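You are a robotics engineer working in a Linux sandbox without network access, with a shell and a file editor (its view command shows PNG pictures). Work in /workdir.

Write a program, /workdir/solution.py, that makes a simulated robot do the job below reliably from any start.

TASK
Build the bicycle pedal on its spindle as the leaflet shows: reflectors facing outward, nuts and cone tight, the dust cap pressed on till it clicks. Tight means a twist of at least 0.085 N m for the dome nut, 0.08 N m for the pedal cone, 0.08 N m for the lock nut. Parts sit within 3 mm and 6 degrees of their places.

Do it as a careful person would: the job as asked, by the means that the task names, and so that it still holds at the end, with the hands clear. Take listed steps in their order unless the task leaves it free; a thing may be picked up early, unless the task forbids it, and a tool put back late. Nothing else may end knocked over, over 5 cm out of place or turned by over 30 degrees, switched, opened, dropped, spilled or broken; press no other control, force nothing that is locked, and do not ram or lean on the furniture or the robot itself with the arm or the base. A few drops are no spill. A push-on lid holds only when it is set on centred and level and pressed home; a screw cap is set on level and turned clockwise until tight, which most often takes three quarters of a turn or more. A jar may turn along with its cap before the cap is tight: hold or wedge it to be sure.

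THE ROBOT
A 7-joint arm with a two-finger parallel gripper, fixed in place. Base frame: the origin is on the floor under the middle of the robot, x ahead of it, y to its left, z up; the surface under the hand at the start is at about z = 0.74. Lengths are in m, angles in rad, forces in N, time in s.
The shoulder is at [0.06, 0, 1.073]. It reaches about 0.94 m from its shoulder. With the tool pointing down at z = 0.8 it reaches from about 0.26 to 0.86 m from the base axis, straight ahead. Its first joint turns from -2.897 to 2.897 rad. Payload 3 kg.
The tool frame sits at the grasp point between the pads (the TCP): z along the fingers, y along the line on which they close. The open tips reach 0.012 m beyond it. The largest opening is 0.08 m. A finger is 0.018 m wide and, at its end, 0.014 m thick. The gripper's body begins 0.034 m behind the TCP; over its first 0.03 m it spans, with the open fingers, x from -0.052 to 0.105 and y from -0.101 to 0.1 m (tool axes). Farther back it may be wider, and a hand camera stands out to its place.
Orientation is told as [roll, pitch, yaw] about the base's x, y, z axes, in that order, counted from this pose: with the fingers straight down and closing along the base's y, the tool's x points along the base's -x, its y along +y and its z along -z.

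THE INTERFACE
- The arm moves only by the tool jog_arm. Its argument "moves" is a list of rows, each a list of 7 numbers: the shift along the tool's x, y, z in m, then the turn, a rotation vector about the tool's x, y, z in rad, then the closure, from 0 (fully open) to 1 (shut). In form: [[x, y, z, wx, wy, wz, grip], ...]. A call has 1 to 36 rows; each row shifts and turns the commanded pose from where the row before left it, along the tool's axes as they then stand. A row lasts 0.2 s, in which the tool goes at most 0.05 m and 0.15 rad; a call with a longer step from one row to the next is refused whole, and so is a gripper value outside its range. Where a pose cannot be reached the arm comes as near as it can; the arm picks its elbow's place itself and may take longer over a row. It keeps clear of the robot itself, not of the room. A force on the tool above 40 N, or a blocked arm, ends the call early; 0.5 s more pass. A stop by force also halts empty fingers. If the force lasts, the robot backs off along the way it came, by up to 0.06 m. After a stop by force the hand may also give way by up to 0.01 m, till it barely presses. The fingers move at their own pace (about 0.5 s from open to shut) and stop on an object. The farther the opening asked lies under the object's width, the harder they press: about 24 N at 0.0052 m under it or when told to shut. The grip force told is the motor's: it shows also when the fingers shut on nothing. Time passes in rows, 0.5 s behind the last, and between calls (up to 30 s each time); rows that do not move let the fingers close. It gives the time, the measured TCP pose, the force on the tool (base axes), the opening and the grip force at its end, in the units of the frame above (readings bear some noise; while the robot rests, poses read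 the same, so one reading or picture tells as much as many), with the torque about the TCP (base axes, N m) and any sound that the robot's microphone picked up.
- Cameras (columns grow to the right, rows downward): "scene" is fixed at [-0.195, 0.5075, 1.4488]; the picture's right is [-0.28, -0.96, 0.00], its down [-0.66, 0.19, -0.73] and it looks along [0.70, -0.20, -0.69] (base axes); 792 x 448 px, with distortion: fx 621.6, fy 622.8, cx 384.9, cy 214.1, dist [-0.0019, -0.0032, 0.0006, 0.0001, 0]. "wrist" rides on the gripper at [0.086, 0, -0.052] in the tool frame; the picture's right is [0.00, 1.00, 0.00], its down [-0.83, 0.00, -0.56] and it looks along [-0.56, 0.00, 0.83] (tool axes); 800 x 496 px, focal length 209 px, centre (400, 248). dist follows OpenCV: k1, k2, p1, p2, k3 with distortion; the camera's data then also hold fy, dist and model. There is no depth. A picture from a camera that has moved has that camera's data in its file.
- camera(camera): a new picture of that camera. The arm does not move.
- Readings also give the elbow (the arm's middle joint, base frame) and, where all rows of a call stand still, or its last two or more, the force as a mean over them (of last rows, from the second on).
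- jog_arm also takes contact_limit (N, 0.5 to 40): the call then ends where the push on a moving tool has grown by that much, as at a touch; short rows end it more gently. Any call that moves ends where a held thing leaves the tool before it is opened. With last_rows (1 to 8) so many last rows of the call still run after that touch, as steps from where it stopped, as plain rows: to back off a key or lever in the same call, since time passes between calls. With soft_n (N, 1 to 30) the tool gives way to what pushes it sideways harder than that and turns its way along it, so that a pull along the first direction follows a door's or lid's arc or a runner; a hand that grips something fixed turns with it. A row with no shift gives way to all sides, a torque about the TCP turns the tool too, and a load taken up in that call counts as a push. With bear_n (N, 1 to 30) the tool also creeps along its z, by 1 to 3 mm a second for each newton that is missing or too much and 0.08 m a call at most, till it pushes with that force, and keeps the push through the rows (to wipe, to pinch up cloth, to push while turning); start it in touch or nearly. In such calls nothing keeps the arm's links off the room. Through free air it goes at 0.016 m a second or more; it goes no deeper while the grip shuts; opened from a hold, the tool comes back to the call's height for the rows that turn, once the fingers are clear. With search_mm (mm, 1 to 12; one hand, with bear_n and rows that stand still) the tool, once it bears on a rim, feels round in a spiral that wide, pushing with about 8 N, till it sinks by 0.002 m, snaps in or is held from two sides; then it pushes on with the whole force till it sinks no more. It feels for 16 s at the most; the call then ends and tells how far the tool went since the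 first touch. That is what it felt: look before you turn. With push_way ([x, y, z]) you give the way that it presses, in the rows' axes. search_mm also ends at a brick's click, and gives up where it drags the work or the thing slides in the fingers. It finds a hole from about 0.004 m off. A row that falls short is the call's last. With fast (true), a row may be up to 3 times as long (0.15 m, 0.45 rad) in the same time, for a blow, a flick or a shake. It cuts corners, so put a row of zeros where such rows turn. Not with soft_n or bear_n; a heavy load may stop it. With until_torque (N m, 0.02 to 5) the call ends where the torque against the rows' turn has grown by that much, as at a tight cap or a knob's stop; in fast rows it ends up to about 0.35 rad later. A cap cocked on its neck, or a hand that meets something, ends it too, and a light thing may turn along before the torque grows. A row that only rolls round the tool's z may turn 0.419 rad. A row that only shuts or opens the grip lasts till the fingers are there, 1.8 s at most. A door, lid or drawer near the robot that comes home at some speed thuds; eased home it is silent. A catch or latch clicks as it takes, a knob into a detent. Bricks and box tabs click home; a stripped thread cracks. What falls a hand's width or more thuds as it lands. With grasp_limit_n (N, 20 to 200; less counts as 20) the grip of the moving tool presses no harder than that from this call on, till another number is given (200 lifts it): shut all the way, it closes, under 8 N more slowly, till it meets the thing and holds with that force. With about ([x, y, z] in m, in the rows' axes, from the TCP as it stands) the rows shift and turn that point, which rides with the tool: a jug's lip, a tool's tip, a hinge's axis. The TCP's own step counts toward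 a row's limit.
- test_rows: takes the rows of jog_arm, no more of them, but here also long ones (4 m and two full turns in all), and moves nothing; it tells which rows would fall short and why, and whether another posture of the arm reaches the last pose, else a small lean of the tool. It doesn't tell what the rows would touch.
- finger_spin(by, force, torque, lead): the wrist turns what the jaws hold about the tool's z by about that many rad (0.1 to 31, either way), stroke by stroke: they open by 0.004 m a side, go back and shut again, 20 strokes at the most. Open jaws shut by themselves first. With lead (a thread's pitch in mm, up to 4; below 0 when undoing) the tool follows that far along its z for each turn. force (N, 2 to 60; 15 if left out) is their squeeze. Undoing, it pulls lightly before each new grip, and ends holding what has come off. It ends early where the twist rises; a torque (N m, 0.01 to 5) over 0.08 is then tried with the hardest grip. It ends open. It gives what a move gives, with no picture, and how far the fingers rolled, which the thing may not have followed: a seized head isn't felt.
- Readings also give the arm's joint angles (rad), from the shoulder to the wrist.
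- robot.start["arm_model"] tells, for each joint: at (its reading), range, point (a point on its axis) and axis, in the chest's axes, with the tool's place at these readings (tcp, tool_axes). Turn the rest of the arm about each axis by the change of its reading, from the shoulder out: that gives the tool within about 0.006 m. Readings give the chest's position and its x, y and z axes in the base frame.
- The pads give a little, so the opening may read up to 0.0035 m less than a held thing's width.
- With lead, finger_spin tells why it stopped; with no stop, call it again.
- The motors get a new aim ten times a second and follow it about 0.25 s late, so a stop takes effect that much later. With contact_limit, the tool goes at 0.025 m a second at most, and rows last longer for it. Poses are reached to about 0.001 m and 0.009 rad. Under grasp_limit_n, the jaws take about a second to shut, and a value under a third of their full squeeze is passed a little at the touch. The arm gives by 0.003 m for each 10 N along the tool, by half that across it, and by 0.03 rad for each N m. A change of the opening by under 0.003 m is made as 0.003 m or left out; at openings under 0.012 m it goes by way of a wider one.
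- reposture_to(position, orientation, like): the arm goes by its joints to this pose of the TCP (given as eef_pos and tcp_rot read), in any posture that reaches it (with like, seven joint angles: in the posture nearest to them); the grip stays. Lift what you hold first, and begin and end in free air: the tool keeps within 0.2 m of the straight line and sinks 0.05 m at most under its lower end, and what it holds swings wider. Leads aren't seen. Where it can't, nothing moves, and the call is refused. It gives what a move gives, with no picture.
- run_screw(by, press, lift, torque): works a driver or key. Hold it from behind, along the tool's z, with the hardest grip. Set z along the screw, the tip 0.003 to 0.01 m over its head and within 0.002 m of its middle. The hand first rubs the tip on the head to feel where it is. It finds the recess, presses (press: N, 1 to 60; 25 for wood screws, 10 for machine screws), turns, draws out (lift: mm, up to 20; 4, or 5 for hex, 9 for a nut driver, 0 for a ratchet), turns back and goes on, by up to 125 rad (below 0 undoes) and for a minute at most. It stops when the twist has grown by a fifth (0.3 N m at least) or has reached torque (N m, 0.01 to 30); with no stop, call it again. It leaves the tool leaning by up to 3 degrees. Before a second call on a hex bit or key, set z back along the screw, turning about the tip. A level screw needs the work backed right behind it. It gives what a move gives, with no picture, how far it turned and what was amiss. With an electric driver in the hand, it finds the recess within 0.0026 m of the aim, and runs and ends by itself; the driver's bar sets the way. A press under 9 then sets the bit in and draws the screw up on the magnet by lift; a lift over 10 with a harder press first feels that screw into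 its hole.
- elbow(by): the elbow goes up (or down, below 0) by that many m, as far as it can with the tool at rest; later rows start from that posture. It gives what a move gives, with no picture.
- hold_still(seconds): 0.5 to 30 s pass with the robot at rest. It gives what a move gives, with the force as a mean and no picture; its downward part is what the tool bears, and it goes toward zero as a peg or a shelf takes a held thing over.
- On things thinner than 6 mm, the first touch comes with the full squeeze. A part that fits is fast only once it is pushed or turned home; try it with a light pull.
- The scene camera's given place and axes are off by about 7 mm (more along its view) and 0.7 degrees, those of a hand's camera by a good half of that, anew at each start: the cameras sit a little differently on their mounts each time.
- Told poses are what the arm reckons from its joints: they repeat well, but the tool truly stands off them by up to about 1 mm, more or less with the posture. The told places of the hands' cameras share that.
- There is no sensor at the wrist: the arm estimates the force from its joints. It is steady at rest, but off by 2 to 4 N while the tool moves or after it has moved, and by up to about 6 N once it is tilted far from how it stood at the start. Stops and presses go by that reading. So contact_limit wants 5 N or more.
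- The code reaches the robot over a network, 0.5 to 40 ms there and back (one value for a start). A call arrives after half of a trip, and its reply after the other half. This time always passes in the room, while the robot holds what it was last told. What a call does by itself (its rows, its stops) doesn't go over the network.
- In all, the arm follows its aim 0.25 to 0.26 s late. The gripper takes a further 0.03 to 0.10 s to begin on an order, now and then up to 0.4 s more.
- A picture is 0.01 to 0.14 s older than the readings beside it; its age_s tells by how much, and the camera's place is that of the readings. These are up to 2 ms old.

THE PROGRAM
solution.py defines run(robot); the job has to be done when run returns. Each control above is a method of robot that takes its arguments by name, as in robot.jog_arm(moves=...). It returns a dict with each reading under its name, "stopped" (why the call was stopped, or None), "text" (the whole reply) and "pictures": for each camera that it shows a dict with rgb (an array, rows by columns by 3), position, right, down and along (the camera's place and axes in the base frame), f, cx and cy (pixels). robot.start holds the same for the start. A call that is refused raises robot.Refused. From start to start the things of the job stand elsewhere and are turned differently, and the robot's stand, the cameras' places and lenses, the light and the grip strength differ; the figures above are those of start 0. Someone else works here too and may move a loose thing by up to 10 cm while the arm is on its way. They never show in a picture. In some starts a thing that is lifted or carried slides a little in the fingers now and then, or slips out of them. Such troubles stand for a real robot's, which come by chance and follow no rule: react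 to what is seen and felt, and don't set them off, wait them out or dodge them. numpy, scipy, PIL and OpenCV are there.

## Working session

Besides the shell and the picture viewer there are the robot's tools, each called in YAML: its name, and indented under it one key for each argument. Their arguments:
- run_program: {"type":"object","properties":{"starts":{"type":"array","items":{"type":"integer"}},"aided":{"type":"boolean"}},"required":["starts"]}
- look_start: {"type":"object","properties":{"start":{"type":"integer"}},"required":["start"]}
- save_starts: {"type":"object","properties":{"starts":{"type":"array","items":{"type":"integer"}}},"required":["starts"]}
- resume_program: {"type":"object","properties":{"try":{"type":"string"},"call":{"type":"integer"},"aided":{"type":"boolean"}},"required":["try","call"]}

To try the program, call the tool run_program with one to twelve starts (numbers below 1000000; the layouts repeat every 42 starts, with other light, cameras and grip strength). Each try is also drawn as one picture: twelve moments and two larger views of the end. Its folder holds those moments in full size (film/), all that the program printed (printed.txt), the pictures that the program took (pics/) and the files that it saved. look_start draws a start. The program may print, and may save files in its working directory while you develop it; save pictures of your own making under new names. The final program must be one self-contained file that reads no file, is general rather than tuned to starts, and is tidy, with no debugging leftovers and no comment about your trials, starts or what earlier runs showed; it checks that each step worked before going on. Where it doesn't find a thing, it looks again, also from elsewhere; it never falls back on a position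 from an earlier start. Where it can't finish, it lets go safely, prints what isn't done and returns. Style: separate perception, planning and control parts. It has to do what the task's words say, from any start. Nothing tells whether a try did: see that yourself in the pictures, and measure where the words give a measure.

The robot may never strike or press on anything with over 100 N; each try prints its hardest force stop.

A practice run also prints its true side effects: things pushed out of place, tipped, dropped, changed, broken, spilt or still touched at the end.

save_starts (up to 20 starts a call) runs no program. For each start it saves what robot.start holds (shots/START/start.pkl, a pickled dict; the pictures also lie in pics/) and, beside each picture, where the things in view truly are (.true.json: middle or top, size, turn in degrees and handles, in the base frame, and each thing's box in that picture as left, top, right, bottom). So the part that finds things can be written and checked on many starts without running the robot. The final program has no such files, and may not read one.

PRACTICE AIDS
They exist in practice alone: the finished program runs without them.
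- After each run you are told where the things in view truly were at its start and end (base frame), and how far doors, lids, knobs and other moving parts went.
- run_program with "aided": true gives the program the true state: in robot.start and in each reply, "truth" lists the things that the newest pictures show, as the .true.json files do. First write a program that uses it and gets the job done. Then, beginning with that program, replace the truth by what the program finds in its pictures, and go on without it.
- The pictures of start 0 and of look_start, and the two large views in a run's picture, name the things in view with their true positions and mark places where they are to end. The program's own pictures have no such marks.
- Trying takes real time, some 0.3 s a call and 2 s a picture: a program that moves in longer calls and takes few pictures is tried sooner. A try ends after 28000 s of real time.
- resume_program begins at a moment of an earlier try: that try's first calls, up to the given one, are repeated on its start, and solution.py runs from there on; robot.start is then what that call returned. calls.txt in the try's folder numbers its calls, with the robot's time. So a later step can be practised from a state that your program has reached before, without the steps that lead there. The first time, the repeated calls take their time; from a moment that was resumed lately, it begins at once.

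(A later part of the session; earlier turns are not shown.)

```bash
cd /workdir && cat src/b_fitting.py src/c_search.py
```

```text
# ======================================================================================
# Perception
# ======================================================================================

class View:
    """A picture with its camera. For the hand camera, also the tool's pose and the jaws' opening."""

    def __init__(self, picture, mount=None, gap=None):
        self.image = np.ascontiguousarray(picture["rgb"], np.uint8)
        self.focal = np.array([picture["f"], picture.get("fy", picture["f"])])
        self.centre = np.array([picture["cx"], picture["cy"]]) - 0.5
        axes = np.array([picture["right"], picture["down"], picture["along"]]).T
        self.camera = make_pose(axes, 1000 * np.asarray(picture["position"]))
        self.hand = []
        if mount is not None:
            self.tool = self.camera @ inv(CAMERA_MOUNT)
            self.camera = self.tool @ mount
            self.hand = [(hand_shape(round(gap)), self.tool)]

    @property
    def eye(self):
        return self.camera[:3, 3]

    def project(self, points):
        local = (points - self.eye) @ self.camera[:3, :3]
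        return local[..., :2] / local[..., 2:].clip(min=1e-3) * self.focal + self.centre

    def frames(self, pixels, border=3):
        return ((pixels >= border) & (pixels < np.array(self.image.shape[1::-1]) - 1 - border)).all(-1)

    def blocked(self, points, things):
        hidden = np.zeros(len(points), bool)
        for shape, pose in [*self.hand, *things]:
            back = inv(pose)
            hidden |= shape.hides(carry(back, points), carry(back, self.eye), grow=0.5)
        return hidden

    def silhouettes(self, things):
        """The picture's mask of the hand and the things."""
        mask = np.zeros(self.image.shape[:2], np.uint8)
        for shape, pose in [*self.hand, *things]:
            for points in shape.wireframes:
                points = carry(pose, points)
                points = points[(points - self.eye) @ self.camera[:3, 2] > 2]
                if len(points) > 2:
                    cv2.fillConvexPoly(mask, cv2.convexHull(self.project(points).round().astype(np.int32)), 1)
        return cv2.dilate(mask, np.ones((5, 5)))

    def model_edges(self, shape, pose, things=()):
        """The edge points of a shape that this view can show, their pixels and the edges' normals there."""
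        eye = carry(inv(pose), self.eye)
        local, tangents = shape.edges(eye)
        points = carry(pose, local)
        pixels = self.project(points)
        along = self.project(carry(pose, local + 0.1 * tangents)) - pixels
        normals = along[:, ::-1] * [1, -1] / norm(along, axis=1, keepdims=True).clip(min=1e-9)
        shown = self.frames(pixels) & ~shape.hides(local, eye) & ~self.blocked(points, things)
        return points[shown], pixels[shown], normals[shown]

    def nearest_edges(self, pixels, normals, reach):
        """How far along each normal the picture has an edge, and how distinct that is (0 to 1)."""
        steps = np.arange(-reach - 2, reach + 2.01, 0.25)
        sideways = normals[:, ::-1] * [-1, 1]
        profile = 0
        for offset in (-0.8, 0, 0.8):
            places = (pixels + offset * sideways)[:, None] + steps[:, None] * normals[:, None]
            profile += cv2.remap(self.image, places.astype(np.float32), None, cv2.INTER_CUBIC,
                                 borderMode=cv2.BORDER_REPLICATE) / np.float32(3)
        slope = 4 * norm(gaussian_filter1d(profile, 2.0, axis=1, order=1), axis=2)
        before, middle, after, steps = slope[:, :-2], slope[:, 1:-1], slope[:, 2:], steps[1:-1]
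        peaks = (middle >= before) & (middle > after) & (middle > 3) & (abs(steps) <= reach)
        merit = peaks * np.sqrt(middle) * np.exp(-0.72 * (steps / reach) ** 2)
        best = np.arange(len(pixels)), merit.argmax(1)
        a, b, c = before[best], middle[best], after[best]
        offsets = steps[best[1]] + 0.125 * (a - c) / np.minimum(a - 2 * b + c, -1e-6)
        return offsets.clip(-reach, reach), peaks[best] * b ** 2 / (b ** 2 + 100)


def nudged(pose, step):
    """The pose shifted along, and turned about, the base's axes at its own origin."""
    return shift(*(pose[:3, 3] + step[:3])) @ turn(*step[3:]) @ shift(*-pose[:3, 3]) @ pose


def edge_equations(view, shape, pose, things, reach):
    """Edge misses in pixels, their weights, and their derivatives by the shape's and the camera's pose."""
    points, pixels, normals = view.model_edges(shape, pose, things)
    if len(points) == 0:
        return np.zeros(0), np.zeros(0), np.zeros((0, 12))
    misses, weights = view.nearest_edges(pixels, normals, reach)
    local = carry(inv(view.camera), points)
    across = normals * view.focal / local[:, 2:]
    by_local = np.c_[across, -(across * local[:, :2]).sum(1) / local[:, 2]]
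    by_point = by_local @ view.camera[:3, :3].T
    return misses, weights, np.c_[by_point, np.cross(points - pose[:3, 3], by_point),
                                  -by_local, -np.cross(local, by_local)]


def robust_step(misses, weights, slopes, reach, sigma, so_far):
    """The parameter step that best explains the edge misses, held back by a prior of the given spread."""
    step = np.zeros(len(sigma))
    for _ in range(5):
        trust = weights / (1 + ((misses - slopes @ step) / (reach / 4)) ** 2) / (reach / 2) ** 2
        normal = (slopes.T * trust) @ slopes + np.diag(sigma ** -2.0)
        step = np.linalg.solve(normal, (slopes.T * trust) @ misses - so_far / sigma ** 2)
    return step


ON_TABLE = np.array([20, 20, 0.02, 1e-5, 1e-5, 0.5])
ROUND_ABOUT = np.c_[np.r_[polygon(2, 6), polygon(4, 12)], np.zeros(18)]
FINE, COARSE = (2.5, 2, 1.5, 1.5), (6, 5, 4, 3, 2.5, 2, 1.5, 1.5)


def fit_pose(shape, guess, views, sigma=ON_TABLE, reaches=FINE, things=(), axes=np.eye(3), pivot=np.eye(4)):
    """Pulls a shape's edges onto those of the pictures.

    sigma is the guess's spread along axes, and about axes through the shape's own point pivot.
    """
    basis = np.kron(np.eye(2), axes)
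    total = np.zeros(6)
    for reach in (*reaches, None):
        pose = nudged(guess @ pivot, basis @ total) @ inv(pivot)
        if reach is None:
            return pose
        misses, weights, slopes = map(np.concatenate, zip(*(edge_equations(v, shape, pose, things, reach)
                                                            for v in views)))
        slopes[:, 3:6] -= np.cross((pose @ pivot - pose)[:3, 3], slopes[:, :3])
        total += robust_step(misses, weights, slopes[:, :6] @ basis, reach, np.asarray(sigma, float), total)


def agreement(shape, pose, views, things=()):
    """The share of a shape's edges that the pictures show where they should be (0 to 1)."""
    misses, weights, _ = map(np.concatenate, zip(*(edge_equations(v, shape, pose, things, 1.5) for v in views)))
    return np.sum(np.sqrt(weights) * np.exp(-(misses / 0.8) ** 2)) / max(len(misses), 25)


def best_of(results):
    return max(results, key=lambda result: result[-1], default=(None, 0.0))


def best_fit(shape, guesses, views, sigma, things=(), restarts=(), **how):
    """The pose that agrees best, and its agreement.

    A fit may catch on a neighbouring edge, so the best ones are begun anew, shifted by each of the restarts.
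    """
    def fitted(guess, reaches):
        pose = fit_pose(shape, guess, views, sigma, reaches, things, **how)
        return pose, agreement(shape, pose, views, things)

    def leaders(count):
        return [pose for pose, _ in sorted(results, key=lambda result: -result[1])[:count]]

    results = [fitted(guess, reaches) for guess in guesses for reaches in ((5, 3.5, 2.5), (2.5, 2))]
    results += [fitted(shift(*restart) @ pose, (2.5, 2)) for pose in leaders(2) for restart in restarts]
    return best_of(fitted(pose, FINE) for pose in leaders(4))


def fit_mount(stand, mount, views, reaches, swing):
    """Pulls the stand's pose and the hand camera's mount onto the views; returns both, and their agreement."""
    sigma = np.array([20, 20, 0.02, 1e-5, 1e-5, 0.5, 10, 10, 10, swing, swing, swing])
    total = np.zeros(12)
    for reach in (*reaches, None):
        pose, true_mount = nudged(stand, total[:6]), mount @ shift(*total[6:9]) @ turn(*total[9:])
        for view in views:
            view.camera = view.tool @ true_mount
        if reach is None:
            return pose, true_mount, agreement(STAND, pose, views)
        misses, weights, slopes = map(np.concatenate, zip(*(edge_equations(v, STAND, pose, (), reach)
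                                                            for v in views)))
        total += robust_step(misses, weights, slopes, reach, sigma, total)


def calibrate(stand, near, far):
    """Finds the stand's pose and the hand camera's true mount together, from views round the stand and from afar."""
    guesses = [CAMERA_MOUNT @ shift(x, y, z) for x in (-4, 0, 4) for y in (-4, 0, 4) for z in (-7, 0, 7)]
    rough = sorted((fit_mount(stand, mount, near, (5, 4, 3, 2.5), 3e-4) for mount in guesses), key=lambda r: -r[2])
    stand, mount, _ = best_of(fit_mount(*result[:2], near, (3, 2.5, 2, 1.5), 0.002) for result in rough[:4])
    return fit_mount(stand, mount, near + far, (2.5, 2, 2, 1.5, 1.5, 1.5), 0.01)


TABLE_RGB = np.array([101, 130, 110], np.float32)
SOFTNESS = (0.05, 0.05, 0.12)
# Ranges of redness, yellowness and brightness, in a picture that is balanced on the green of the table.
COLOURS = {
    "table": [((-0.34, -0.14), (0.07, 0.27), (0.4, 1.7))],
    "steel": [((-0.11, 0.07), (-0.07, 0.11), (0.76, 9))],
    "black": [((-0.25, 0.15), (-0.07, 0.25), (-1, 0.38)), ((-0.11, 0.08), (-0.06, 0.11), (-1, 0.8))],
    "dark steel": [((-0.25, 0.15), (-0.07, 0.25), (-1, 0.42)), ((-0.11, 0.08), (-0.08, 0.11), (-1, 1.1))],
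    "blue": [((-0.2, -0.03), (-0.28, -0.06), (0.2, 0.9))],
    "wood": [((0.13, 0.37), (0.16, 0.44), (0.35, 1.7))],
    "brass": [((-0.08, 0.33), (0.4, 1.0), (0.2, 9))],
    "pale brass": [((0.02, 0.2), (0.06, 0.33), (0.8, 9))],
    "orange": [((0.38, 1.5), (0.3, 1.2), (0.2, 9))],
}


def table_rgb(views):
    pixels = np.concatenate([view.image[::3, ::3].reshape(-1, 3) for view in views])
    red, green, blue = (pixels + np.float32(4)).T
    greenish = pixels[(green > 1.13 * red) & (green > 1.1 * blue)]
    return np.median(greenish, axis=0).astype(np.float32) if len(greenish) > 100 else TABLE_RGB


def colour_map(image, colour):
    """How surely each pixel of a balanced picture has that colour (0 to 1)."""
    red, green, blue = cv2.split(image)
    level = (red + green + blue) / 3
    features = (red - green) / (level + 12), (green - blue) / (level + 12), level / float(TABLE_RGB.mean())
    return np.max([np.min([np.minimum(value - low, high - value) / soft + 0.5
                           for value, (low, high), soft in zip(features, ranges, SOFTNESS)], axis=0)
                   for ranges in COLOURS[colour]], axis=0).clip(0, 1)


def grid(centre, radius, step):
    span = np.arange(-radius, radius + step / 2, step)
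    return np.stack([*np.meshgrid(span, span, indexing="ij"), np.zeros((len(span),) * 2)], -1) + centre


class Evidence:
    """Views that are asked together which colour a point in the room has. Screens are left out of them."""

    def __init__(self, views, screens=()):
        self.views = views
        self.clear = [1 - view.silhouettes(screens) for view in views]
        self.gains = {mounted: TABLE_RGB / table_rgb([view for view in views if bool(view.hand) == mounted])
                      for mounted in {bool(view.hand) for view in views}}
        self.maps = {}

    def readings(self, colour, points):
        """For each view, how surely a table of points has the colour, and how well the view shows them."""
        if colour not in self.maps:
            maps = (colour_map(view.image * self.gains[bool(view.hand)], colour) for view in self.views)
            self.maps[colour] = [np.dstack([255 * sure * clear, 255 * clear]).astype(np.uint8)
                                 for sure, clear in zip(maps, self.clear)]
        points = points.astype(np.float32)
        for view, layers in zip(self.views, self.maps[colour]):
            local = cv2.transform(points, inv(view.camera)[:3])
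            depth = local[..., 2].clip(min=1)
            columns, rows = (local[..., i] / depth * float(view.focal[i]) + float(view.centre[i]) for i in (0, 1))
            sure, shown = cv2.split(cv2.remap(layers, columns, rows, cv2.INTER_LINEAR) / np.float32(255))
            yield sure, shown, float(view.focal[0]) / depth.clip(min=150)

    def share(self, colour, points):
        """The share of the views that show the points in the colour; sharper views count more."""
        total, weight = 0, 0.05
        for sure, shown, sharpness in self.readings(colour, points):
            total, weight = total + sure * sharpness, weight + shown * sharpness
        return total / weight

    def ever(self, colour, points):
        """How surely any one view shows the points in the colour."""
        return np.max([sure * (sharpness > 0.3) for sure, _, sharpness in self.readings(colour, points)], axis=0)

    def peaks(self, colour, centre, radius, size, least):
        """Places on the level of centre where a patch of about that size has the colour, the surest first."""
        points = grid(centre, radius, size / 4)
        level = cv2.GaussianBlur(self.share(colour, points) ** 2, (0, 0), 1.2)
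        found = (level == cv2.dilate(level, np.ones((7, 7)))) & (level > least)
        return points[found][np.argsort(-level[found])]

    def match(self, pattern, poses):
        """How well a pattern of (points, colour, weight) fits at each of the poses."""
        return sum(weight * (self.share(colour, points @ poses[:, :3, :3].swapaxes(1, 2) + poses[:, None, :3, 3])
                             ** 2).mean(1) for points, colour, weight in pattern)

    def search(self, pattern, centre, radius, yaws, rounds=3):
        """The best upright pose of a pattern near centre, and its match."""
        yaws, step = np.array(yaws, float), radius / 3
        spread = np.ptp(yaws) / max(len(yaws) - 1, 1)
        for _ in range(rounds):
            places = grid(centre, radius, step).reshape(-1, 3)
            poses = np.repeat([turn(z=yaw) for yaw in yaws], len(places), axis=0)
            poses[:, :3, 3] = np.tile(places, (len(yaws), 1))
            scores = self.match(pattern, poses)
            best = poses[scores.argmax()]
            centre, radius, step, spread = best[:3, 3], step, step / 2, spread / 2
            yaws = np.unique(yaw_of(best) + spread * np.arange(-2, 3))
        return best, scores.max()


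def probes(shape, pose, near, far, count=70, tops_only=False):
    """Points over the ground whose distance from a shape lies in a range; inside, it is below zero."""
    corners = carry(pose, shape.skeleton)
    low, high = corners.min(0) - max(far, 0), corners.max(0) + max(far, 0)
    points = np.random.default_rng(0).uniform(np.r_[low[:2], max(low[2], 0)], high, (40000, 3))
    distances = shape.distance(carry(inv(pose), points))
    points = points[(distances > near) & (distances < far)]
    if tops_only:
        points = points[shape.distance(carry(inv(pose), points + [0, 0, 2.5])) > 0]
    return points[:count]


def rim(corners, margin, z=0.0, count=12):
    """Points round a rectangle, a margin outside it."""
    corners = corners + margin * np.sign(corners - corners.mean(0))
    points = np.concatenate([np.linspace(a, b, count, endpoint=False) for a, b in zip(corners, np.roll(corners, 1, 0))])
    return np.c_[points, np.full(len(points), z)]


def stand_pattern():
    return [(probes(STAND, np.eye(4), -2, -0.5, tops_only=True), "blue", 0.5), (rim(STAND_BASE, -5, 7), "blue", 0.5),
            (rim(STAND_BASE, 8), "blue", -1.0), (rim(STAND_BASE, 12), "table", 0.3)]


def tray_pattern():
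    pattern = [(rim(TRAY_BOARD, -7, 9.5), "wood", 0.7), (rim(TRAY_BOARD, 8), "wood", -0.7)]
    for kind, place in TRAY_PLACES[2:]:
        pattern.append((probes(kind.shape, place, -9, -0.5, 30), kind.colour, 0.3))
    return pattern


def leaflet_pattern():
    across, up = np.meshgrid(np.linspace(-202, 202, 16), [0.03, 0.2, 0.5, 0.8, 0.97])
    sheet = np.c_[across.ravel(), 165 * up.ravel(), 265 * up.ravel()]
    front = np.c_[across[0], np.full(16, -10), np.zeros(16)]
    sides = np.array([[222 * side, y, 0] for side in SIDES for y in (-10, 0, 10, 20)])
    return [(sheet, "steel", 0.3), (sheet[:16], "steel", 0.3), (sheet, "table", -1.0), (sheet[:16], "table", -0.5),
            (front, "table", 0.4), (sides, "table", 0.3)]


STAND_PATTERN, TRAY_PATTERN, LEAFLET_PATTERN = stand_pattern(), tray_pattern(), leaflet_pattern()


def on_table(point):
    return np.array([point[0], point[1], TABLE_Z])


def find_work(evidence, centre, radius):
    """The poses of the pedal's tray, within a radius of centre, and of the stand beside it; or None."""
    seeds = evidence.peaks("wood", on_table(centre) + [0, 0, 10], radius, 80, 0.1)[:8]
    tray, match = best_of(evidence.search(TRAY_PATTERN, on_table(seed), 75, ALL_ROUND, 4) for seed in seeds)
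    if match < 0.55:
        return None
    seeds = evidence.peaks("blue", on_table(tray[:3, 3]) + [0, 0, 12], 330, 50, 0.05)[:5]
    stand, match = best_of(evidence.search(STAND_PATTERN, on_table(seed), 30, ALL_ROUND[:12], 4) for seed in seeds)
    return (tray, stand) if match > 0.45 else None


def refined(evidence, pattern, pose):
    return evidence.search(pattern, pose[:3, 3], 12, yaw_of(pose) + np.arange(-2, 3) * 0.04)[0]


def follow_tray(tray, views):
    """The tray's pose: as it was, unless the views bear out another one nearby much better."""
    rough = Evidence(views).search(TRAY_PATTERN, tray[:3, 3], 120, yaw_of(tray) + np.arange(-4, 5) * 0.15, 5)[0]
    poses = [fit_pose(TRAY, guess, views, ON_TABLE, COARSE) for guess in (tray, rough)]
    scores = [agreement(TRAY, pose, views) for pose in poses]
    return poses[int(scores[1] > scores[0] + 0.1)] if max(scores) > 0.3 else tray


def find_leaflet(evidence, stand):
    """The leaflet stands behind the work and faces the robot."""
    yaws = bearing_of(stand[:3, 3]) - pi / 2 + np.arange(-9, 10) * pi / 18
    seeds = grid(stand[:3, 3], 280, 140).reshape(-1, 3)
    rough = sorted((evidence.search(LEAFLET_PATTERN, seed, 60, yaws, 1) for seed in seeds), key=lambda pair: -pair[1])
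    return best_of(evidence.search(LEAFLET_PATTERN, pose[:3, 3], 45, yaw_of(pose) + np.arange(-2, 3) * 0.08, 4)
                   for pose, _ in rough[:3])[0]


def own_points(kind, pose):
    """Points that have a part's colour from wherever they are seen. Upright steel faces only mirror the table."""
    points = probes(kind.shape, pose, -99, -0.8, 400, tops_only=kind.colour == "steel")
    return points[norm(carry(inv(pose), points)[:, :2], axis=1) > kind.bore][:70]


@lru_cache
def part_pattern(kind, rest):
    pose = kind.rests[rest]
    return [(own_points(kind, pose), kind.colour, 1.0), (probes(kind.shape, pose, 2, 5), kind.colour, -1.0)]


def surroundings(shape, pose, margin=9.0):
    """Points on the table a margin outside a shape's footprint."""
    footprint, ways = carry(pose, shape.skeleton)[:, :2], polygon(1, 32)
    return np.c_[footprint[(ways @ footprint.T).argmax(1)] + margin * ways, np.full(32, TABLE_Z)]


def lookalikes(kind, pose):
    """The poses in which a part fills about the same room."""
    if kind.period < 2 * pi and tilt_of(pose) < 1:
        return [pose]
    middle = shift(*kind.shape.middle)
    spins = QUARTERS[::1 if kind is TREAD_KIND else 2] if kind.period == 2 * pi else (0,)
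    flips = (np.eye(4), turn(x=pi)) if kind in (TREAD_KIND, DOME_KIND, CONE_KIND, CAP_KIND) else (np.eye(4),)
    poses = [pose @ middle @ turn(z=spin) @ flip @ inv(middle) for flip in flips for spin in spins]
    return poses if tilt_of(pose) > 1 else poses[:len(spins)]


def settle(kind, guesses, views, screens, restarts=ROUND_ABOUT):
    """The pose of a resting part that the nearest views bear out best, and its agreement with them."""
    middle = carry(guesses[0], [kind.shape.middle])
    views = [view for view in views if view.frames(view.project(middle), 8)[0] and not view.blocked(middle, screens)[0]]
    views = sorted(views, key=lambda view: norm(view.eye - middle))[:4]
    if not views:
        return guesses[0], 0.0
    standing = tilt_of(guesses[0]) < 0.5
    sigma = ON_TABLE * [1, 1, 1, 1, 1, 1e-4 if standing and not kind.period else 1]
    if kind is REFLECTOR_KIND and standing:
        sigma = np.array([5, 5, 0.02, 0.01, 0.01, 0.15])
    return best_fit(kind.shape, guesses, views, sigma, screens, restarts, pivot=shift(*kind.shape.middle))


def sightings(evidence, kind, rests, seed, screens):
    """(pose, merit) for each way of resting in which a part of that kind may be near the seed."""
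    for rest in rests:
        period = kind.period if rest == 0 else 2 * pi
        yaws = np.arange(0, period - 0.01, pi / 12) if period else [0]
        footprint = norm(carry(kind.rests[rest], kind.shape.skeleton)[:, :2], axis=1).max()
        pose, match = evidence.search(part_pattern(kind, rest), seed, 0.8 * footprint, yaws, 4)
        pose = pose @ kind.rests[rest]
        around = surroundings(kind.shape, pose)
        covered = np.any([shape.distance(carry(inv(at), around + [0, 0, 2])) < 5 for shape, at in screens], axis=0)
        bare = np.maximum(evidence.ever("table", around[None])[0], covered).mean()
        if match > 0.2 and bare > 0.55:
            pose, score = settle(kind, lookalikes(kind, pose), evidence.views, screens, ROUND_ABOUT[::3])
            yield pose, match + score - 0.6 * (1 - bare)


def find_parts(views, parts, centre, screens, any_way):
    """Gives each of the lost parts the best sighting of its kind on the table, if there is a convincing one."""
    evidence, found = Evidence(views, screens), []
    for colour in sorted({part.kind.colour for part in parts}):
        seeds = evidence.peaks(colour, on_table(centre) + [0, 0, 5], 520, 12, 0.1)
        if len(seeds):
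            seeds = seeds[evidence.share("table", seeds[:, None] + np.c_[polygon(32, 16), [-5] * 16]).mean(1) > 0.25]
        for kind in {part.kind.name: part.kind for part in parts if part.kind.colour == colour}.values():
            rests = range(len(kind.rests) if any_way else 1)
            found += [(kind, *sighting) for seed in seeds
                      for sighting in sightings(evidence, kind, rests, on_table(seed), screens)]
    taken = []
    for kind, pose, merit in sorted(found, key=lambda sighting: -sighting[2]):
        part = next((part for part in parts if part.lost and part.kind is kind), None)
        middle = carry(pose, kind.shape.middle)
        if merit > 0.85 and part and all(shape.distance(carry(inv(at), middle)) > 4 for shape, at in taken):
            part.pose, part.lost, part.place = pose, False, None
            taken.append((kind.shape, pose))
            note('found', kind.name, ps(pose), '%.2f' % merit)  #D


SEEN, SEATED = 0.42, 0.6
FRAME_PLAY = np.array([0.7, 0.7, 0.3, 0.008, 0.008, 0.04])


def hold_at_rest(kind, pose, view, screens):
    """The pose, in the tool frame, of a part that the jaws have just closed on, centred and perhaps squared."""
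    axis = kind.shape.middle * [0, 0, 1]
    centred = view.tool @ shift(y=-carry(inv(view.tool) @ pose, axis)[1]) @ inv(view.tool) @ pose
    guesses = [centred]
    if kind.period and tilt_of(pose) < 0.3:
        askew = heading_of(view.tool) - yaw_of(pose)
        guesses.append(centred @ turn(z=wrap(askew, pi / 3 if kind is LOCK_NUT_KIND else pi / 2)))
    axes = turn(z=heading_of(view.tool))[:3, :3]
    rocking = 0.02 if kind is REFLECTOR_KIND else 0.005
    sigma = [1.5, 0.3, 0.02, 0.005, rocking, 0.1 if kind.period else 1e-4]
    seen, score = best_fit(kind.shape, guesses, [view], sigma, screens, np.outer(np.arange(-5, 6), axes[:, 0]),
                           axes=axes, pivot=shift(*axis))
    seen = seen if score > 0.3 else guesses[-1]
    note('  at rest: off', (inv(view.tool) @ pose)[:2, 3].round(1), 'change', (inv(view.tool) @ (seen - centred))[:3, 3].round(2), np.degrees(rotvec(seen @ inv(centred))).round(1), '%.2f' % score)  #D
    return inv(view.tool) @ seen


def hold_in_flight(kind, hold, view, screens):
    """The hold anew: in the fingers a part may slide down, and a long one may swing between them."""
    long = kind.tall or kind is PLATE_KIND
    sigma = [0.15 + 2 * abs(view.tool[2, 0]), 0.15, 2.0, 0.005, 0.03 if long else 0.005, 0.04 if kind.period else 1e-4]
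    guesses = [view.tool @ shift(z=4 + slide) @ turn(y=swing) @ shift(z=-4) @ hold
               for slide in np.arange(0, 9, 1.5) for swing in ((0, -0.1, 0.1) if long else (0,))]
    how = dict(things=screens, axes=view.tool[:3, :3], pivot=shift(*carry(inv(hold), [0, 0, 4])))
    kept = fit_pose(kind.shape, view.tool @ hold, [view], sigma, **how)
    seen, score = best_fit(kind.shape, guesses, [view], sigma, **how)
    seen = seen if score > agreement(kind.shape, kept, [view], screens) + 0.04 else kept
    note('  in flight: change', (inv(view.tool) @ seen - hold)[:3, 3].round(2), np.degrees(rotvec(inv(view.tool) @ seen @ inv(hold))).round(1), '%.2f %.2f <- %.2f' % (score, agreement(kind.shape, kept, [view]), agreement(kind.shape, view.tool @ hold, [view])))  #D
    return inv(view.tool) @ seen


def colour_shares(evidence, colour, points, screens=()):
    """For each view, the share of those points that are in plain sight which have the colour."""
    shares = []
    for view, (sure, _, _) in zip(evidence.views, evidence.readings(colour, points[None])):
        free = ~view.blocked(points, screens)
        shares.append(sure[0] @ free / max(free.sum(), 5))
    return np.array(shares)


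def fit_seated(kind, seat, views, screens):
    """The pose of a part that is in its seat, or askew or stuck over it; and how surely it is there (0 to 1)."""
    evidence = Evidence(views)
    if kind is REFLECTOR_KIND:
        top = np.array([[x, y, 57.5] for x in (0, 1.5, 3) for y in (-3, 0, 3)])
        shares = np.array([colour_shares(evidence, kind.colour, carry(seat, top + [0, 0, rise])) for rise in range(30)])
        note('  orange', shares[0].round(2), np.round(shares.min(1)[:14:2], 2))  #D
        return seat @ shift(z=max(0, np.argmax(np.r_[shares.min(1), 0] < 0.5) - 9)), 1.3 * shares[0].max()
    points = own_points(kind, np.eye(4))
    if kind is RACE_KIND:
        poses = [seat @ shift(z=rise) for rise in np.arange(0, TABLE_Z + SPINDLE_TIP - seat[2, 3] - 15, 3)]
        return seat, min(1, 10 * max(colour_shares(evidence, kind.colour, carry(pose, points), screens).min() for pose in poses))
    spins = {TREAD_KIND: np.arange(-4, 5) * 0.14, LOCK_NUT_KIND: np.arange(4) * pi / 12}.get(kind, (0,))
    sigma = [0.4, 0.4, 1.0, 0.005, 0.005, 0.08 if kind.period else 1e-4]
    down = best_fit(kind.shape, [seat @ turn(z=spin) for spin in spins], views, sigma, screens)
    stuck = best_fit(kind.shape, [seat @ upright(0, 0, rise, spin) for rise in np.arange(2, 13, 2) for spin in spins[::2]],
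                     views, sigma, screens)
    pose, score = stuck if stuck[1] > down[1] + 0.05 else down
    note('  edges %.2f %.2f' % (down[1], stuck[1]), colour_shares(evidence, kind.colour, carry(pose, points), screens).round(2))  #D
    return pose, (score + min(1, colour_shares(evidence, kind.colour, carry(pose, points), screens).mean() / 0.7)) / 2
```

```bash
cd /workdir && cat src/d_planning.py src/e_arm.py
```

```text
# ======================================================================================
# Planning
# ======================================================================================

UPPER_ARM, FOREARM, HAND_LENGTH, WRIST_OFFSET = 326.6, 392.8, 207.0, 88.0
TWIST_RANGE, LEAST_BEND = (-2.0, 3.55), -0.25
SPARE_GAP = 14.0
CRUISE = 98.0
LOOKOUT_Z = 1065.0


def outward_of(tool):
    """The direction away from the shoulder and across the fingers, in the tool frame."""
    way = (tool[:3, 3] - SHOULDER) @ tool[:3, :2]
    return way / norm(way)


def wrist_of(tool):
    return carry(tool, [*(-WRIST_OFFSET * outward_of(tool)), -HAND_LENGTH])


def reach_left(tool):
    return UPPER_ARM + FOREARM - norm(wrist_of(tool) - SHOULDER)


def forearm_of(wrist):
    """The direction from the wrist to the elbow, with the elbow up."""
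    span = min(norm(SHOULDER - wrist), UPPER_ARM + FOREARM)
    way = (SHOULDER - wrist) / norm(SHOULDER - wrist)
    up = np.array([0, 0, 1]) - way[2] * way
    cosine = (FOREARM ** 2 - UPPER_ARM ** 2 + span ** 2) / (2 * span * FOREARM)
    return cosine * way + np.sqrt(max(1 - cosine ** 2, 0)) * up / norm(up)


def reachable(tool, spare=4.0):
    x, y = outward_of(tool)
    twists = twist_of(tool), twist_of(tool) + wrap(np.arctan2(-y, -x) - twist_of(tool))
    forearm = -forearm_of(wrist_of(tool)) @ tool[:3, :3]
    return (reach_left(tool) >= spare and norm(tool[:2, 3]) > 290
            and np.arctan2(forearm[:2] @ [x, y], forearm[2]) > LEAST_BEND
            and TWIST_RANGE[0] <= min(twists) and max(twists) <= TWIST_RANGE[1])


def drawn_in(tool, spare=8.0):
    """The pose, brought toward the shoulder as far as the arm's length demands."""
    inward = upright(0, 0, 0, bearing_of(tool[:3, 3]))[:3, 0] * -2
    while reach_left(tool) < spare:
        tool = shift(*inward) @ tool
    return tool


def arm_balls(tool):
    """Centres and radii of balls that fill the wrist and the forearm, whose motor and bar lie on the left."""
    wrist, outward = wrist_of(tool), tool[:3, :2] @ outward_of(tool)
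    left, back = np.cross(outward, tool[:3, 2]), forearm_of(wrist)
    balls = [(carry(tool, [0, 0, -z]), 48) for z in (125, 160, 200, 245)]
    balls += [(wrist + 44 * outward, 50), (wrist, 50), (wrist + 42 * left, 54), (wrist + 84 * left, 54)]
    balls += [(wrist + 80 * left + along * back, 42) for along in (45, 85, 125, 165)]
    balls += [(wrist + along * back, 62) for along in (200, 245, 290, 340, 390)]
    return tuple(map(np.array, zip(*balls)))


def gap_between(shape, pose, other, other_pose):
    apart = norm(carry(pose, shape.middle) - carry(other_pose, other.middle)) - shape.radius - other.radius
    if apart > 25:
        return apart
    relative = inv(other_pose) @ pose
    return min(other.distance(carry(relative, shape.skeleton)).min(),
               shape.distance(carry(inv(relative), other.skeleton)).min())


def clearances(tool, gap, obstacles, load=()):
    """How far the hand, the arm and the load stay from each obstacle, and the hand's body from the table."""
    bodies = [(hand_shape(round(gap)), tool), (CAMERA_HOUSING, tool), *((shape, tool @ hold) for shape, hold in load)]
    centres, radii = arm_balls(tool)
    body = np.r_[hand_shape(0).corners[0], hand_shape(0).corners[1], CAMERA_HOUSING.corners[0]]
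    found = [carry(tool, body)[:, 2].min() - TABLE_Z]
    for shape, pose in obstacles:
        links = (shape.distance(carry(inv(pose), centres)) - radii).min()
        found.append(min(links, *(gap_between(*body, shape, pose) for body in bodies)))
    return np.array(found)


def crowding(distances, wanted=15.0):
    """A cost that grows as obstacles come nearer than wanted, and steeply once they touch."""
    return np.sum((1 - distances / wanted).clip(min=0) ** 2) + 10 * np.sum((2.5 - distances).clip(min=0))


def ranked(options, extra_cost, limit):
    """(cost, option) pairs under a limit, the cheapest first, once extra_cost, which is slow to find, is added."""
    heap = [(cost, index, False, option) for index, (cost, option) in enumerate(options)]
    heapify(heap)
    while heap and heap[0][0] < limit:
        cost, index, complete, option = heappop(heap)
        if complete:
            yield cost, option
        else:
            heappush(heap, (cost + extra_cost(option), index, True, option))


def twist_cost(tool):
    return 0.3 * ((twist_of(tool) - TWIST_MIDDLE) / TWIST_SPAN) ** 4


def lean_cost(lean):
    return abs(lean) + 2 * lean ** 2


def between(start, goal, share):
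    swivel = swivel_between(start, goal)
    spin = rotvec(inv(start) @ turn(z=-swivel) @ goal)
    return nudged(start, share * np.r_[(goal - start)[:3, 3], 0, 0, swivel]) @ turn(*(share * spin))


def path_length(start, goal, stride, sweep):
    """Into how many steps of at most stride and sweep the way between two poses divides."""
    swivel = swivel_between(start, goal)
    spin = norm(rotvec(inv(start) @ turn(z=-swivel) @ goal))
    return max(1, int(np.ceil(max(norm((goal - start)[:3, 3]) / stride, (abs(swivel) + spin) / sweep) - 1e-6)))


def route(start, goal, gap, obstacles, load=()):
    """Waypoints up, across and down to the goal, at the lowest height that clears everything."""
    best, most = None, -np.inf
    hang = max([TIP] + [-carry(goal @ hold, shape.skeleton)[:, 2].min() + goal[2, 3] for shape, hold in load])
    lowest = max(start[2, 3], goal[2, 3], TABLE_Z + CRUISE + hang)
    for height in [*np.arange(lowest, 1130, 25), max(lowest, 1130)]:
        a, b = (drawn_in(shift(z=height - pose[2, 3]) @ pose, min(8, reach_left(pose))) for pose in (start, goal))
        count = path_length(a, b, 20, 0.2)
        room = np.inf
        for share in np.arange(count + 1) / count:
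            room = min(room, clearances(between(a, b, share), gap, obstacles, load).min())
            if room < most:
                break
        if room > most:
            best, most = [a, b, goal], room
        if most > 18:
            break
    return best


def tipped_outward(tool, angle):
    """The pose with the fingertips swung away from the shoulder, about the TCP."""
    bearing = bearing_of(tool[:3, 3])
    return nudged(tool, np.r_[0, 0, 0, angle * np.sin(bearing), -angle * np.cos(bearing), 0])


def within_reach(place, heading):
    """The pose, fingers down, that comes nearest to a place."""
    return drawn_in(tool_pose(place * np.r_[[max(1, 330 / norm(place[:2]))] * 2, 1], heading))


def lookout(place, aside=0.0):
    """A pose high over everything, from which a place and its surroundings are seen."""
    bearing = bearing_of(place)
    return within_reach(carry(upright(*place[:2], LOOKOUT_Z, bearing), [-60, aside, 0]), bearing)


def viewpoints(place, twists, obstacles):
    """Free poses that point at a place on the table from close by, one for each twist where there is one."""
    for twist in twists:
        aimed = tool_pose(on_table(place), bearing_of(place) + twist)
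        tools = (tipped_outward(aimed, lean) @ shift(z=-distance)
                 for distance in (130, 190, 260) for lean in (0, 0.15, 0.3, 0.45, 0.6, -0.3))
        yield from islice((tool for tool in tools if reachable(tool) and clearances(tool, OPEN, obstacles).min() > 20), 1)


@dataclass
class Grasp:
    tool: np.ndarray
    width: float


class Room:
    """What there is round the hand: known obstacles, and evidence of where the table is bare."""

    def __init__(self, obstacles, evidence):
        self.obstacles, self.evidence = obstacles, evidence

    def cost(self, tool, width):
        gap = width + SPARE_GAP
        tips = carry(tool, [[x, side * (gap / 2 + y), TIP] for side in SIDES for x in (-11, 0, 11) for y in (0, 8, 16)])
        low = tips[:, 2].min() < TABLE_Z + 15
        tips[:, 2] = TABLE_Z
        unknown = 1 - self.evidence.ever("table", tips[None]).mean()
        sight = carry(tool, [*PAD[[9, 95, 99]], CAMERA_MOUNT[:3, 3]])
        hidden = sum(shape.hides(*np.split(carry(inv(pose), sight), [3]), 3).mean() for shape, pose in self.obstacles)
        return crowding(clearances(tool, gap, self.obstacles)) + 4 * unknown * low + 2 * hidden

    def free_spots(self, near):
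        """Bare places on the table, well away from everything, at three distances from the robot; with their costs."""
        points = grid(on_table(near), 600, 10)
        bare = 10 * cv2.distanceTransform((self.evidence.ever("table", points) > 0.5).astype(np.uint8), cv2.DIST_L2, 3)
        apart = np.min([shape.distance(carry(inv(pose), points + [0, 0, 5])) for shape, pose in self.obstacles], axis=0)
        cost = 3 * (80 - bare).clip(min=0) + (130 - apart).clip(min=0) + 0.1 * norm(points - near, axis=-1)
        spots = []
        for radius in (480, 590, 690):
            ring = abs(norm(points[..., :2], axis=-1) - radius) < 45
            spots.append((cost[ring].min() / 50, points[ring][cost[ring].argmin()]))
        return [(cost - min(cost for cost, _ in spots), spot) for cost, spot in spots]


def fitting_grasps(kind, pose, room, use_cost=lambda hold: 0):
    """Grasps of a standing part in holds that suit its fitting, the best first."""
    options = []
    height = max(kind.grip_height, TABLE_Z + TIP + 0.8 - pose[2, 3])
    for heading in kind.headings if tilt_of(pose) < 0.3 else ():
        straight = pose @ tool_pose((0, 0, height), heading)
        for slant in np.arange(0, kind.slant + 1e-6, 0.017):
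            tool = tipped_outward(straight, slant)
            if reachable(tool):
                cost = twist_cost(tool) + 5 * slant + 20 * abs(tool[2, 1]) + use_cost(inv(straight) @ pose)
                options.append((cost, Grasp(tool, kind.width)))
                break
    return (grasp for _, grasp in ranked(options, lambda grasp: room.cost(grasp.tool, grasp.width), 10))


def leaning_grasps(kind, pose):
    """Grasps of a resting part with level jaws and the hand leaning about them, each with its cost."""
    height = kind.shape.skeleton[:, 2].max()
    level = max(height / 2, height - 11)
    point = carry(pose, [0, 0, level if tilt_of(pose) < 2.4 else height - level])
    for heading, width in kind.grips:
        across = pose[:3, :3] @ [-np.sin(heading), np.cos(heading), 0]
        for lean in np.radians(np.arange(-55, 51, 5)) if abs(across[2]) < 0.13 else ():
            tool_at_zero = tool_pose((0, 0, 0), np.arctan2(-across[0], across[1]), lean)
            pad = carry(tool_at_zero, PAD)
            z = max(point[2] - pad[:, 2].mean(), TABLE_Z + 0.8 - pad[:, 2].min())
            touching = pad[abs(pad[:, 2] + z - point[2]) < 3].mean(0)
            for aside in (0, -4, 4):
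                tool = shift(*(point - touching + aside * np.cross(across, [0, 0, 1]))[:2], z) @ tool_at_zero
                if reachable(tool):
                    cost = 0.05 * (width - kind.width) + abs(aside) / 4 + 0.2 * (reach_left(tool) < 10)
                    yield cost + lean_cost(lean) + twist_cost(tool), Grasp(tool, width)


def landings(kind, hold, width, spots, room, overturned):
    """(cost, tool pose) pairs that leave a held part upright at a spot, or an overturned one on its side."""
    level = lean_of(hold[:3, 2])
    level -= np.sign(level) * pi / 2 * overturned
    options = []
    for short in np.unique(np.array([0, 0.5, 1]) * min(kind.steadiness, abs(level))) if abs(level) < 1.4 else ():
        lean = level - np.sign(level) * short
        tool = tool_pose((0, 0, 0), 0, lean)
        foot, tips = carry(tool @ hold, kind.shape.skeleton)[:, 2].min(), carry(tool, PAD)[:, 2].min() - 0.5
        cost = lean_cost(lean) + 2 * short / kind.steadiness + max(foot - tips, 0)
        for (spot_cost, spot), twist in product(spots, np.arange(12) * pi / 6):
            tool = tool_pose(spot - [0, 0, min(foot, tips)], bearing_of(spot) + twist, lean)
            if reachable(tool, 15):
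                inward = max(0, -np.cos(twist) * np.sin(lean))
                options.append((cost + spot_cost + twist_cost(tool) + inward, tool))
    return ranked(options, lambda tool: room.cost(tool, width), 30)


def moving_grasps(kind, pose, spots, room):
    """Grasps to bring a part that is too far away, hemmed in or not upright to one of the spots, the best first."""
    def further_cost(grasp):
        cost = room.cost(grasp.tool, grasp.width)
        ways = landings(kind, inv(grasp.tool) @ pose, grasp.width, spots, room, tilt_of(pose) > 2.4) if cost < 30 else ()
        return cost + next(iter(ways), (np.inf,))[0]

    return (grasp for _, grasp in ranked(leaning_grasps(kind, pose), further_cost, 35))


def hops(kind):
    """Offsets from its seat at which a part is tried, one after the other."""
    yield np.eye(4)
    for size in (0.7, 1.4, 2.1):
        if kind in (FRAME_KIND, PLATE_KIND):
            yield from (turn(z=side * size * 0.035) for side in SIDES)
        yield from (shift(x, y) for x, y in polygon(size, 4 if size < 1 else 6))


# ======================================================================================
# Control
# ======================================================================================

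class Unfinished(Exception):
    """The job cannot be finished."""


class Setback(Exception):
    """A step went wrong in a way that another attempt may mend."""


class NoGrasp(Setback):
    """The hand cannot get at a part in the way that is needed."""


class Dropped(Setback):
    def __str__(self):
        return "the part has left the fingers"


class Arm:
    """Moves the hand to poses in the base frame, keeping track of the pose last commanded."""

    def __init__(self, robot):
        self.robot, self.reading = robot, robot.start
        self.mount = CAMERA_MOUNT
        self.closure = float(np.clip(1 - self.gap / OPEN, 0, 1)) if self.reading["grasp_force"] < 5 else 1.0
        self.offset = np.zeros(3)
        self.aim = self.measured

    @property
    def gap(self):
        return 1000 * self.reading["finger_gap"]

    @property
    def force(self):
        return np.array(self.reading["wrist_force"])

    @property
    def measured(self):
        """The tool's pose by the last reading, shifted into the frame in which the hand camera is told."""
        axes = Rotation.from_euler("xyz", self.reading["tcp_rot"]).as_matrix() @ POINTING_DOWN[:3, :3]
        return make_pose(axes, 1000 * np.array(self.reading["eef_pos"]) + self.offset)

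    def call(self, control, **arguments):
        try:
            return getattr(self.robot, control)(**arguments)
        except self.robot.Refused as refusal:
            raise Setback(f"the robot refused a call: {refusal}") from refusal

    def look(self):
        view = View(self.call("camera", camera="wrist")["pictures"]["wrist"], self.mount, self.gap)
        change = 0.8 * (view.tool - self.measured)[:3, 3]
        self.offset = self.offset + change
        self.aim = shift(*change) @ self.aim
        return view

    def rows_to(self, goals, stride, sweep):
        """Rows that lead straight from goal to goal, and the commanded pose after each."""
        rows, poses = [], [self.aim]
        for goal in goals:
            start = poses[-1]
            count = path_length(start, goal, stride, sweep)
            for share in np.arange(1, count + 1) / count:
                step = inv(poses[-1]) @ between(start, goal, share)
                slide, swing = step[:3, 3].round(1), rotvec(step).round(3)
                rows.append([*map(float, slide / 1000), *map(float, swing), self.closure])
                poses.append(poses[-1] @ shift(*slide) @ turn(*swing))
        return rows, poses

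    def can_reach(self, *goals):
        return "every row is in reach" in self.call("test_rows", moves=self.rows_to(goals, 200, 0.6)[0][:36])["text"]

    def raise_elbow(self):
        """The elbow drifts aside as the arm works, while the plans count on its being up."""
        way = wrist_of(self.aim) - SHOULDER
        aside = (1000 * np.array(self.reading["elbow"]) - SHOULDER) @ [-way[1], way[0], 0] / norm(way[:2])
        if abs(aside) > 60:
            self.reading = self.call("elbow", by=0.2)
            note('  elbow %.0f -> %.0f' % (aside, (1000 * np.array(self.reading["elbow"]) - SHOULDER) @ [-way[1], way[0], 0] / norm(way[:2])), (self.measured - self.aim)[:3, 3].round(1))  #D

    def move(self, *goals, stride=40.0, sweep=0.14, sync=True, **limits):
        """Returns whether the hand came to the last goal without a stop."""
        rows, poses = self.rows_to(goals, stride, sweep)
        for first in range(0, len(rows), 36):
            self.reading = self.call("jog_arm", moves=rows[first:first + 36], **limits)
            stop = self.reading["stopped"]
            if stop:
                self.aim = self.stop_pose(poses[first:first + 37]) if "row's line" in stop else self.measured
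                if "left the tool" in stop:
                    raise Dropped
                return False
        self.aim = poses[-1]
        slack = (self.measured - self.aim)[:3, 3]
        self.aim = shift(*(0.3 * slack * (sync and norm(slack) < 1.5))) @ self.aim
        return True

    def stop_pose(self, poses):
        """After a touch, the commanded pose is that point of the rows' path which lies nearest to the tool."""
        measured, options = self.measured, []
        for start, end in zip(poses, poses[1:]):
            way, rest = (np.r_[step[:3, 3], 100 * rotvec(step)] for step in (inv(start) @ end, inv(start) @ measured))
            share = np.clip(way @ rest / max(way @ way, 1e-9), 0, 1)
            options.append((norm(rest - share * way), between(start, end, share)))
        miss, pose = min(options, key=lambda option: option[0])
        return pose if miss < 3 else measured

    def go(self, *goals, **options):
        """Moves through free air, and makes sure of having arrived."""
        for _ in range(3):
            if not self.move(*goals, goals[-1], **options):
                raise Setback(f"the arm was stopped: {self.reading['stopped']}")
            miss = inv(self.aim) @ self.measured
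            if norm(miss[:3, 3]) < 1.6 and norm(rotvec(miss)) < 0.013:
                return
            self.aim, goals = self.measured, goals[-1:]
        if norm(miss[:3, 3]) > 4:
            raise Setback("the arm does not reach its goal")

    def reach_down(self, goal):
        """Lowers the open hand round a part, gently."""
        for _ in range(2):
            if self.move(goal, goal, goal, stride=4, contact_limit=9):
                break
        if norm((self.measured - goal)[:3, 3]) > 2.5:
            raise Setback("the hand does not come down to the part")

    def press(self, goal, most):
        """Pushes down harder and harder at a pose, up to that many N. Returns whether something has clicked."""
        for depth in np.arange(0, 14, 1.5):
            free = self.move(shift(z=-depth) @ goal, shift(z=-depth) @ goal, stride=1.5, sync=False)
            note('  pressed', self.reading.get('heard'), self.force, (self.measured - goal)[:3, 3].round(1))  #D
            if "snap" in self.reading.get("heard", ""):
                return True
            if not free or self.force[2] > most or (self.measured - goal)[2, 3] < -3:
                break
        return False

    def jaws(self, gap):
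        self.closure = float(np.clip(1 - gap / OPEN, 0, 1))
        self.reading = self.call("jog_arm", moves=[[0.0] * 6 + [self.closure]])

    def roll(self, angle):
        self.move(self.aim @ turn(z=angle), self.aim @ turn(z=angle))

    def strokes(self, count, angle, start):
        """Turns a nut clockwise stroke by stroke, beginning and ending with open jaws at the pose start."""
        def rows(roll, closure):
            return [[0.0] * 6 + [closure]] + [[0.0] * 5 + [roll / 3, closure]] * 3 + [[0.0] * 6 + [closure]]

        for first in range(0, count, 3):
            stroke = rows(angle, 1.0) + rows(-angle, self.closure)
            self.reading = self.call("jog_arm", moves=stroke * min(3, count - first))
            if "thud" in self.reading.get("heard", ""):
                raise Setback("something has fallen")
            if self.reading["stopped"]:
                self.aim = self.measured
                self.jaws(OPEN * (1 - self.closure))
            self.go(start)

    def spin(self, start, **how):
        """A stroke of the robot's own nut turning, which ends with open jaws. Returns whether the twist was reached."""
        self.go(start)
        self.reading = self.call("finger_spin", **how)
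        self.aim, self.closure = self.measured, float(np.clip(1 - self.gap / OPEN, 0, 1))
        note('  spin', how['torque'], self.reading['text'][self.reading['text'].find('fingers rolled'):][:64].replace('\n', ' '))  #D
        return "twist at the wrist rose" in self.reading["text"]
```

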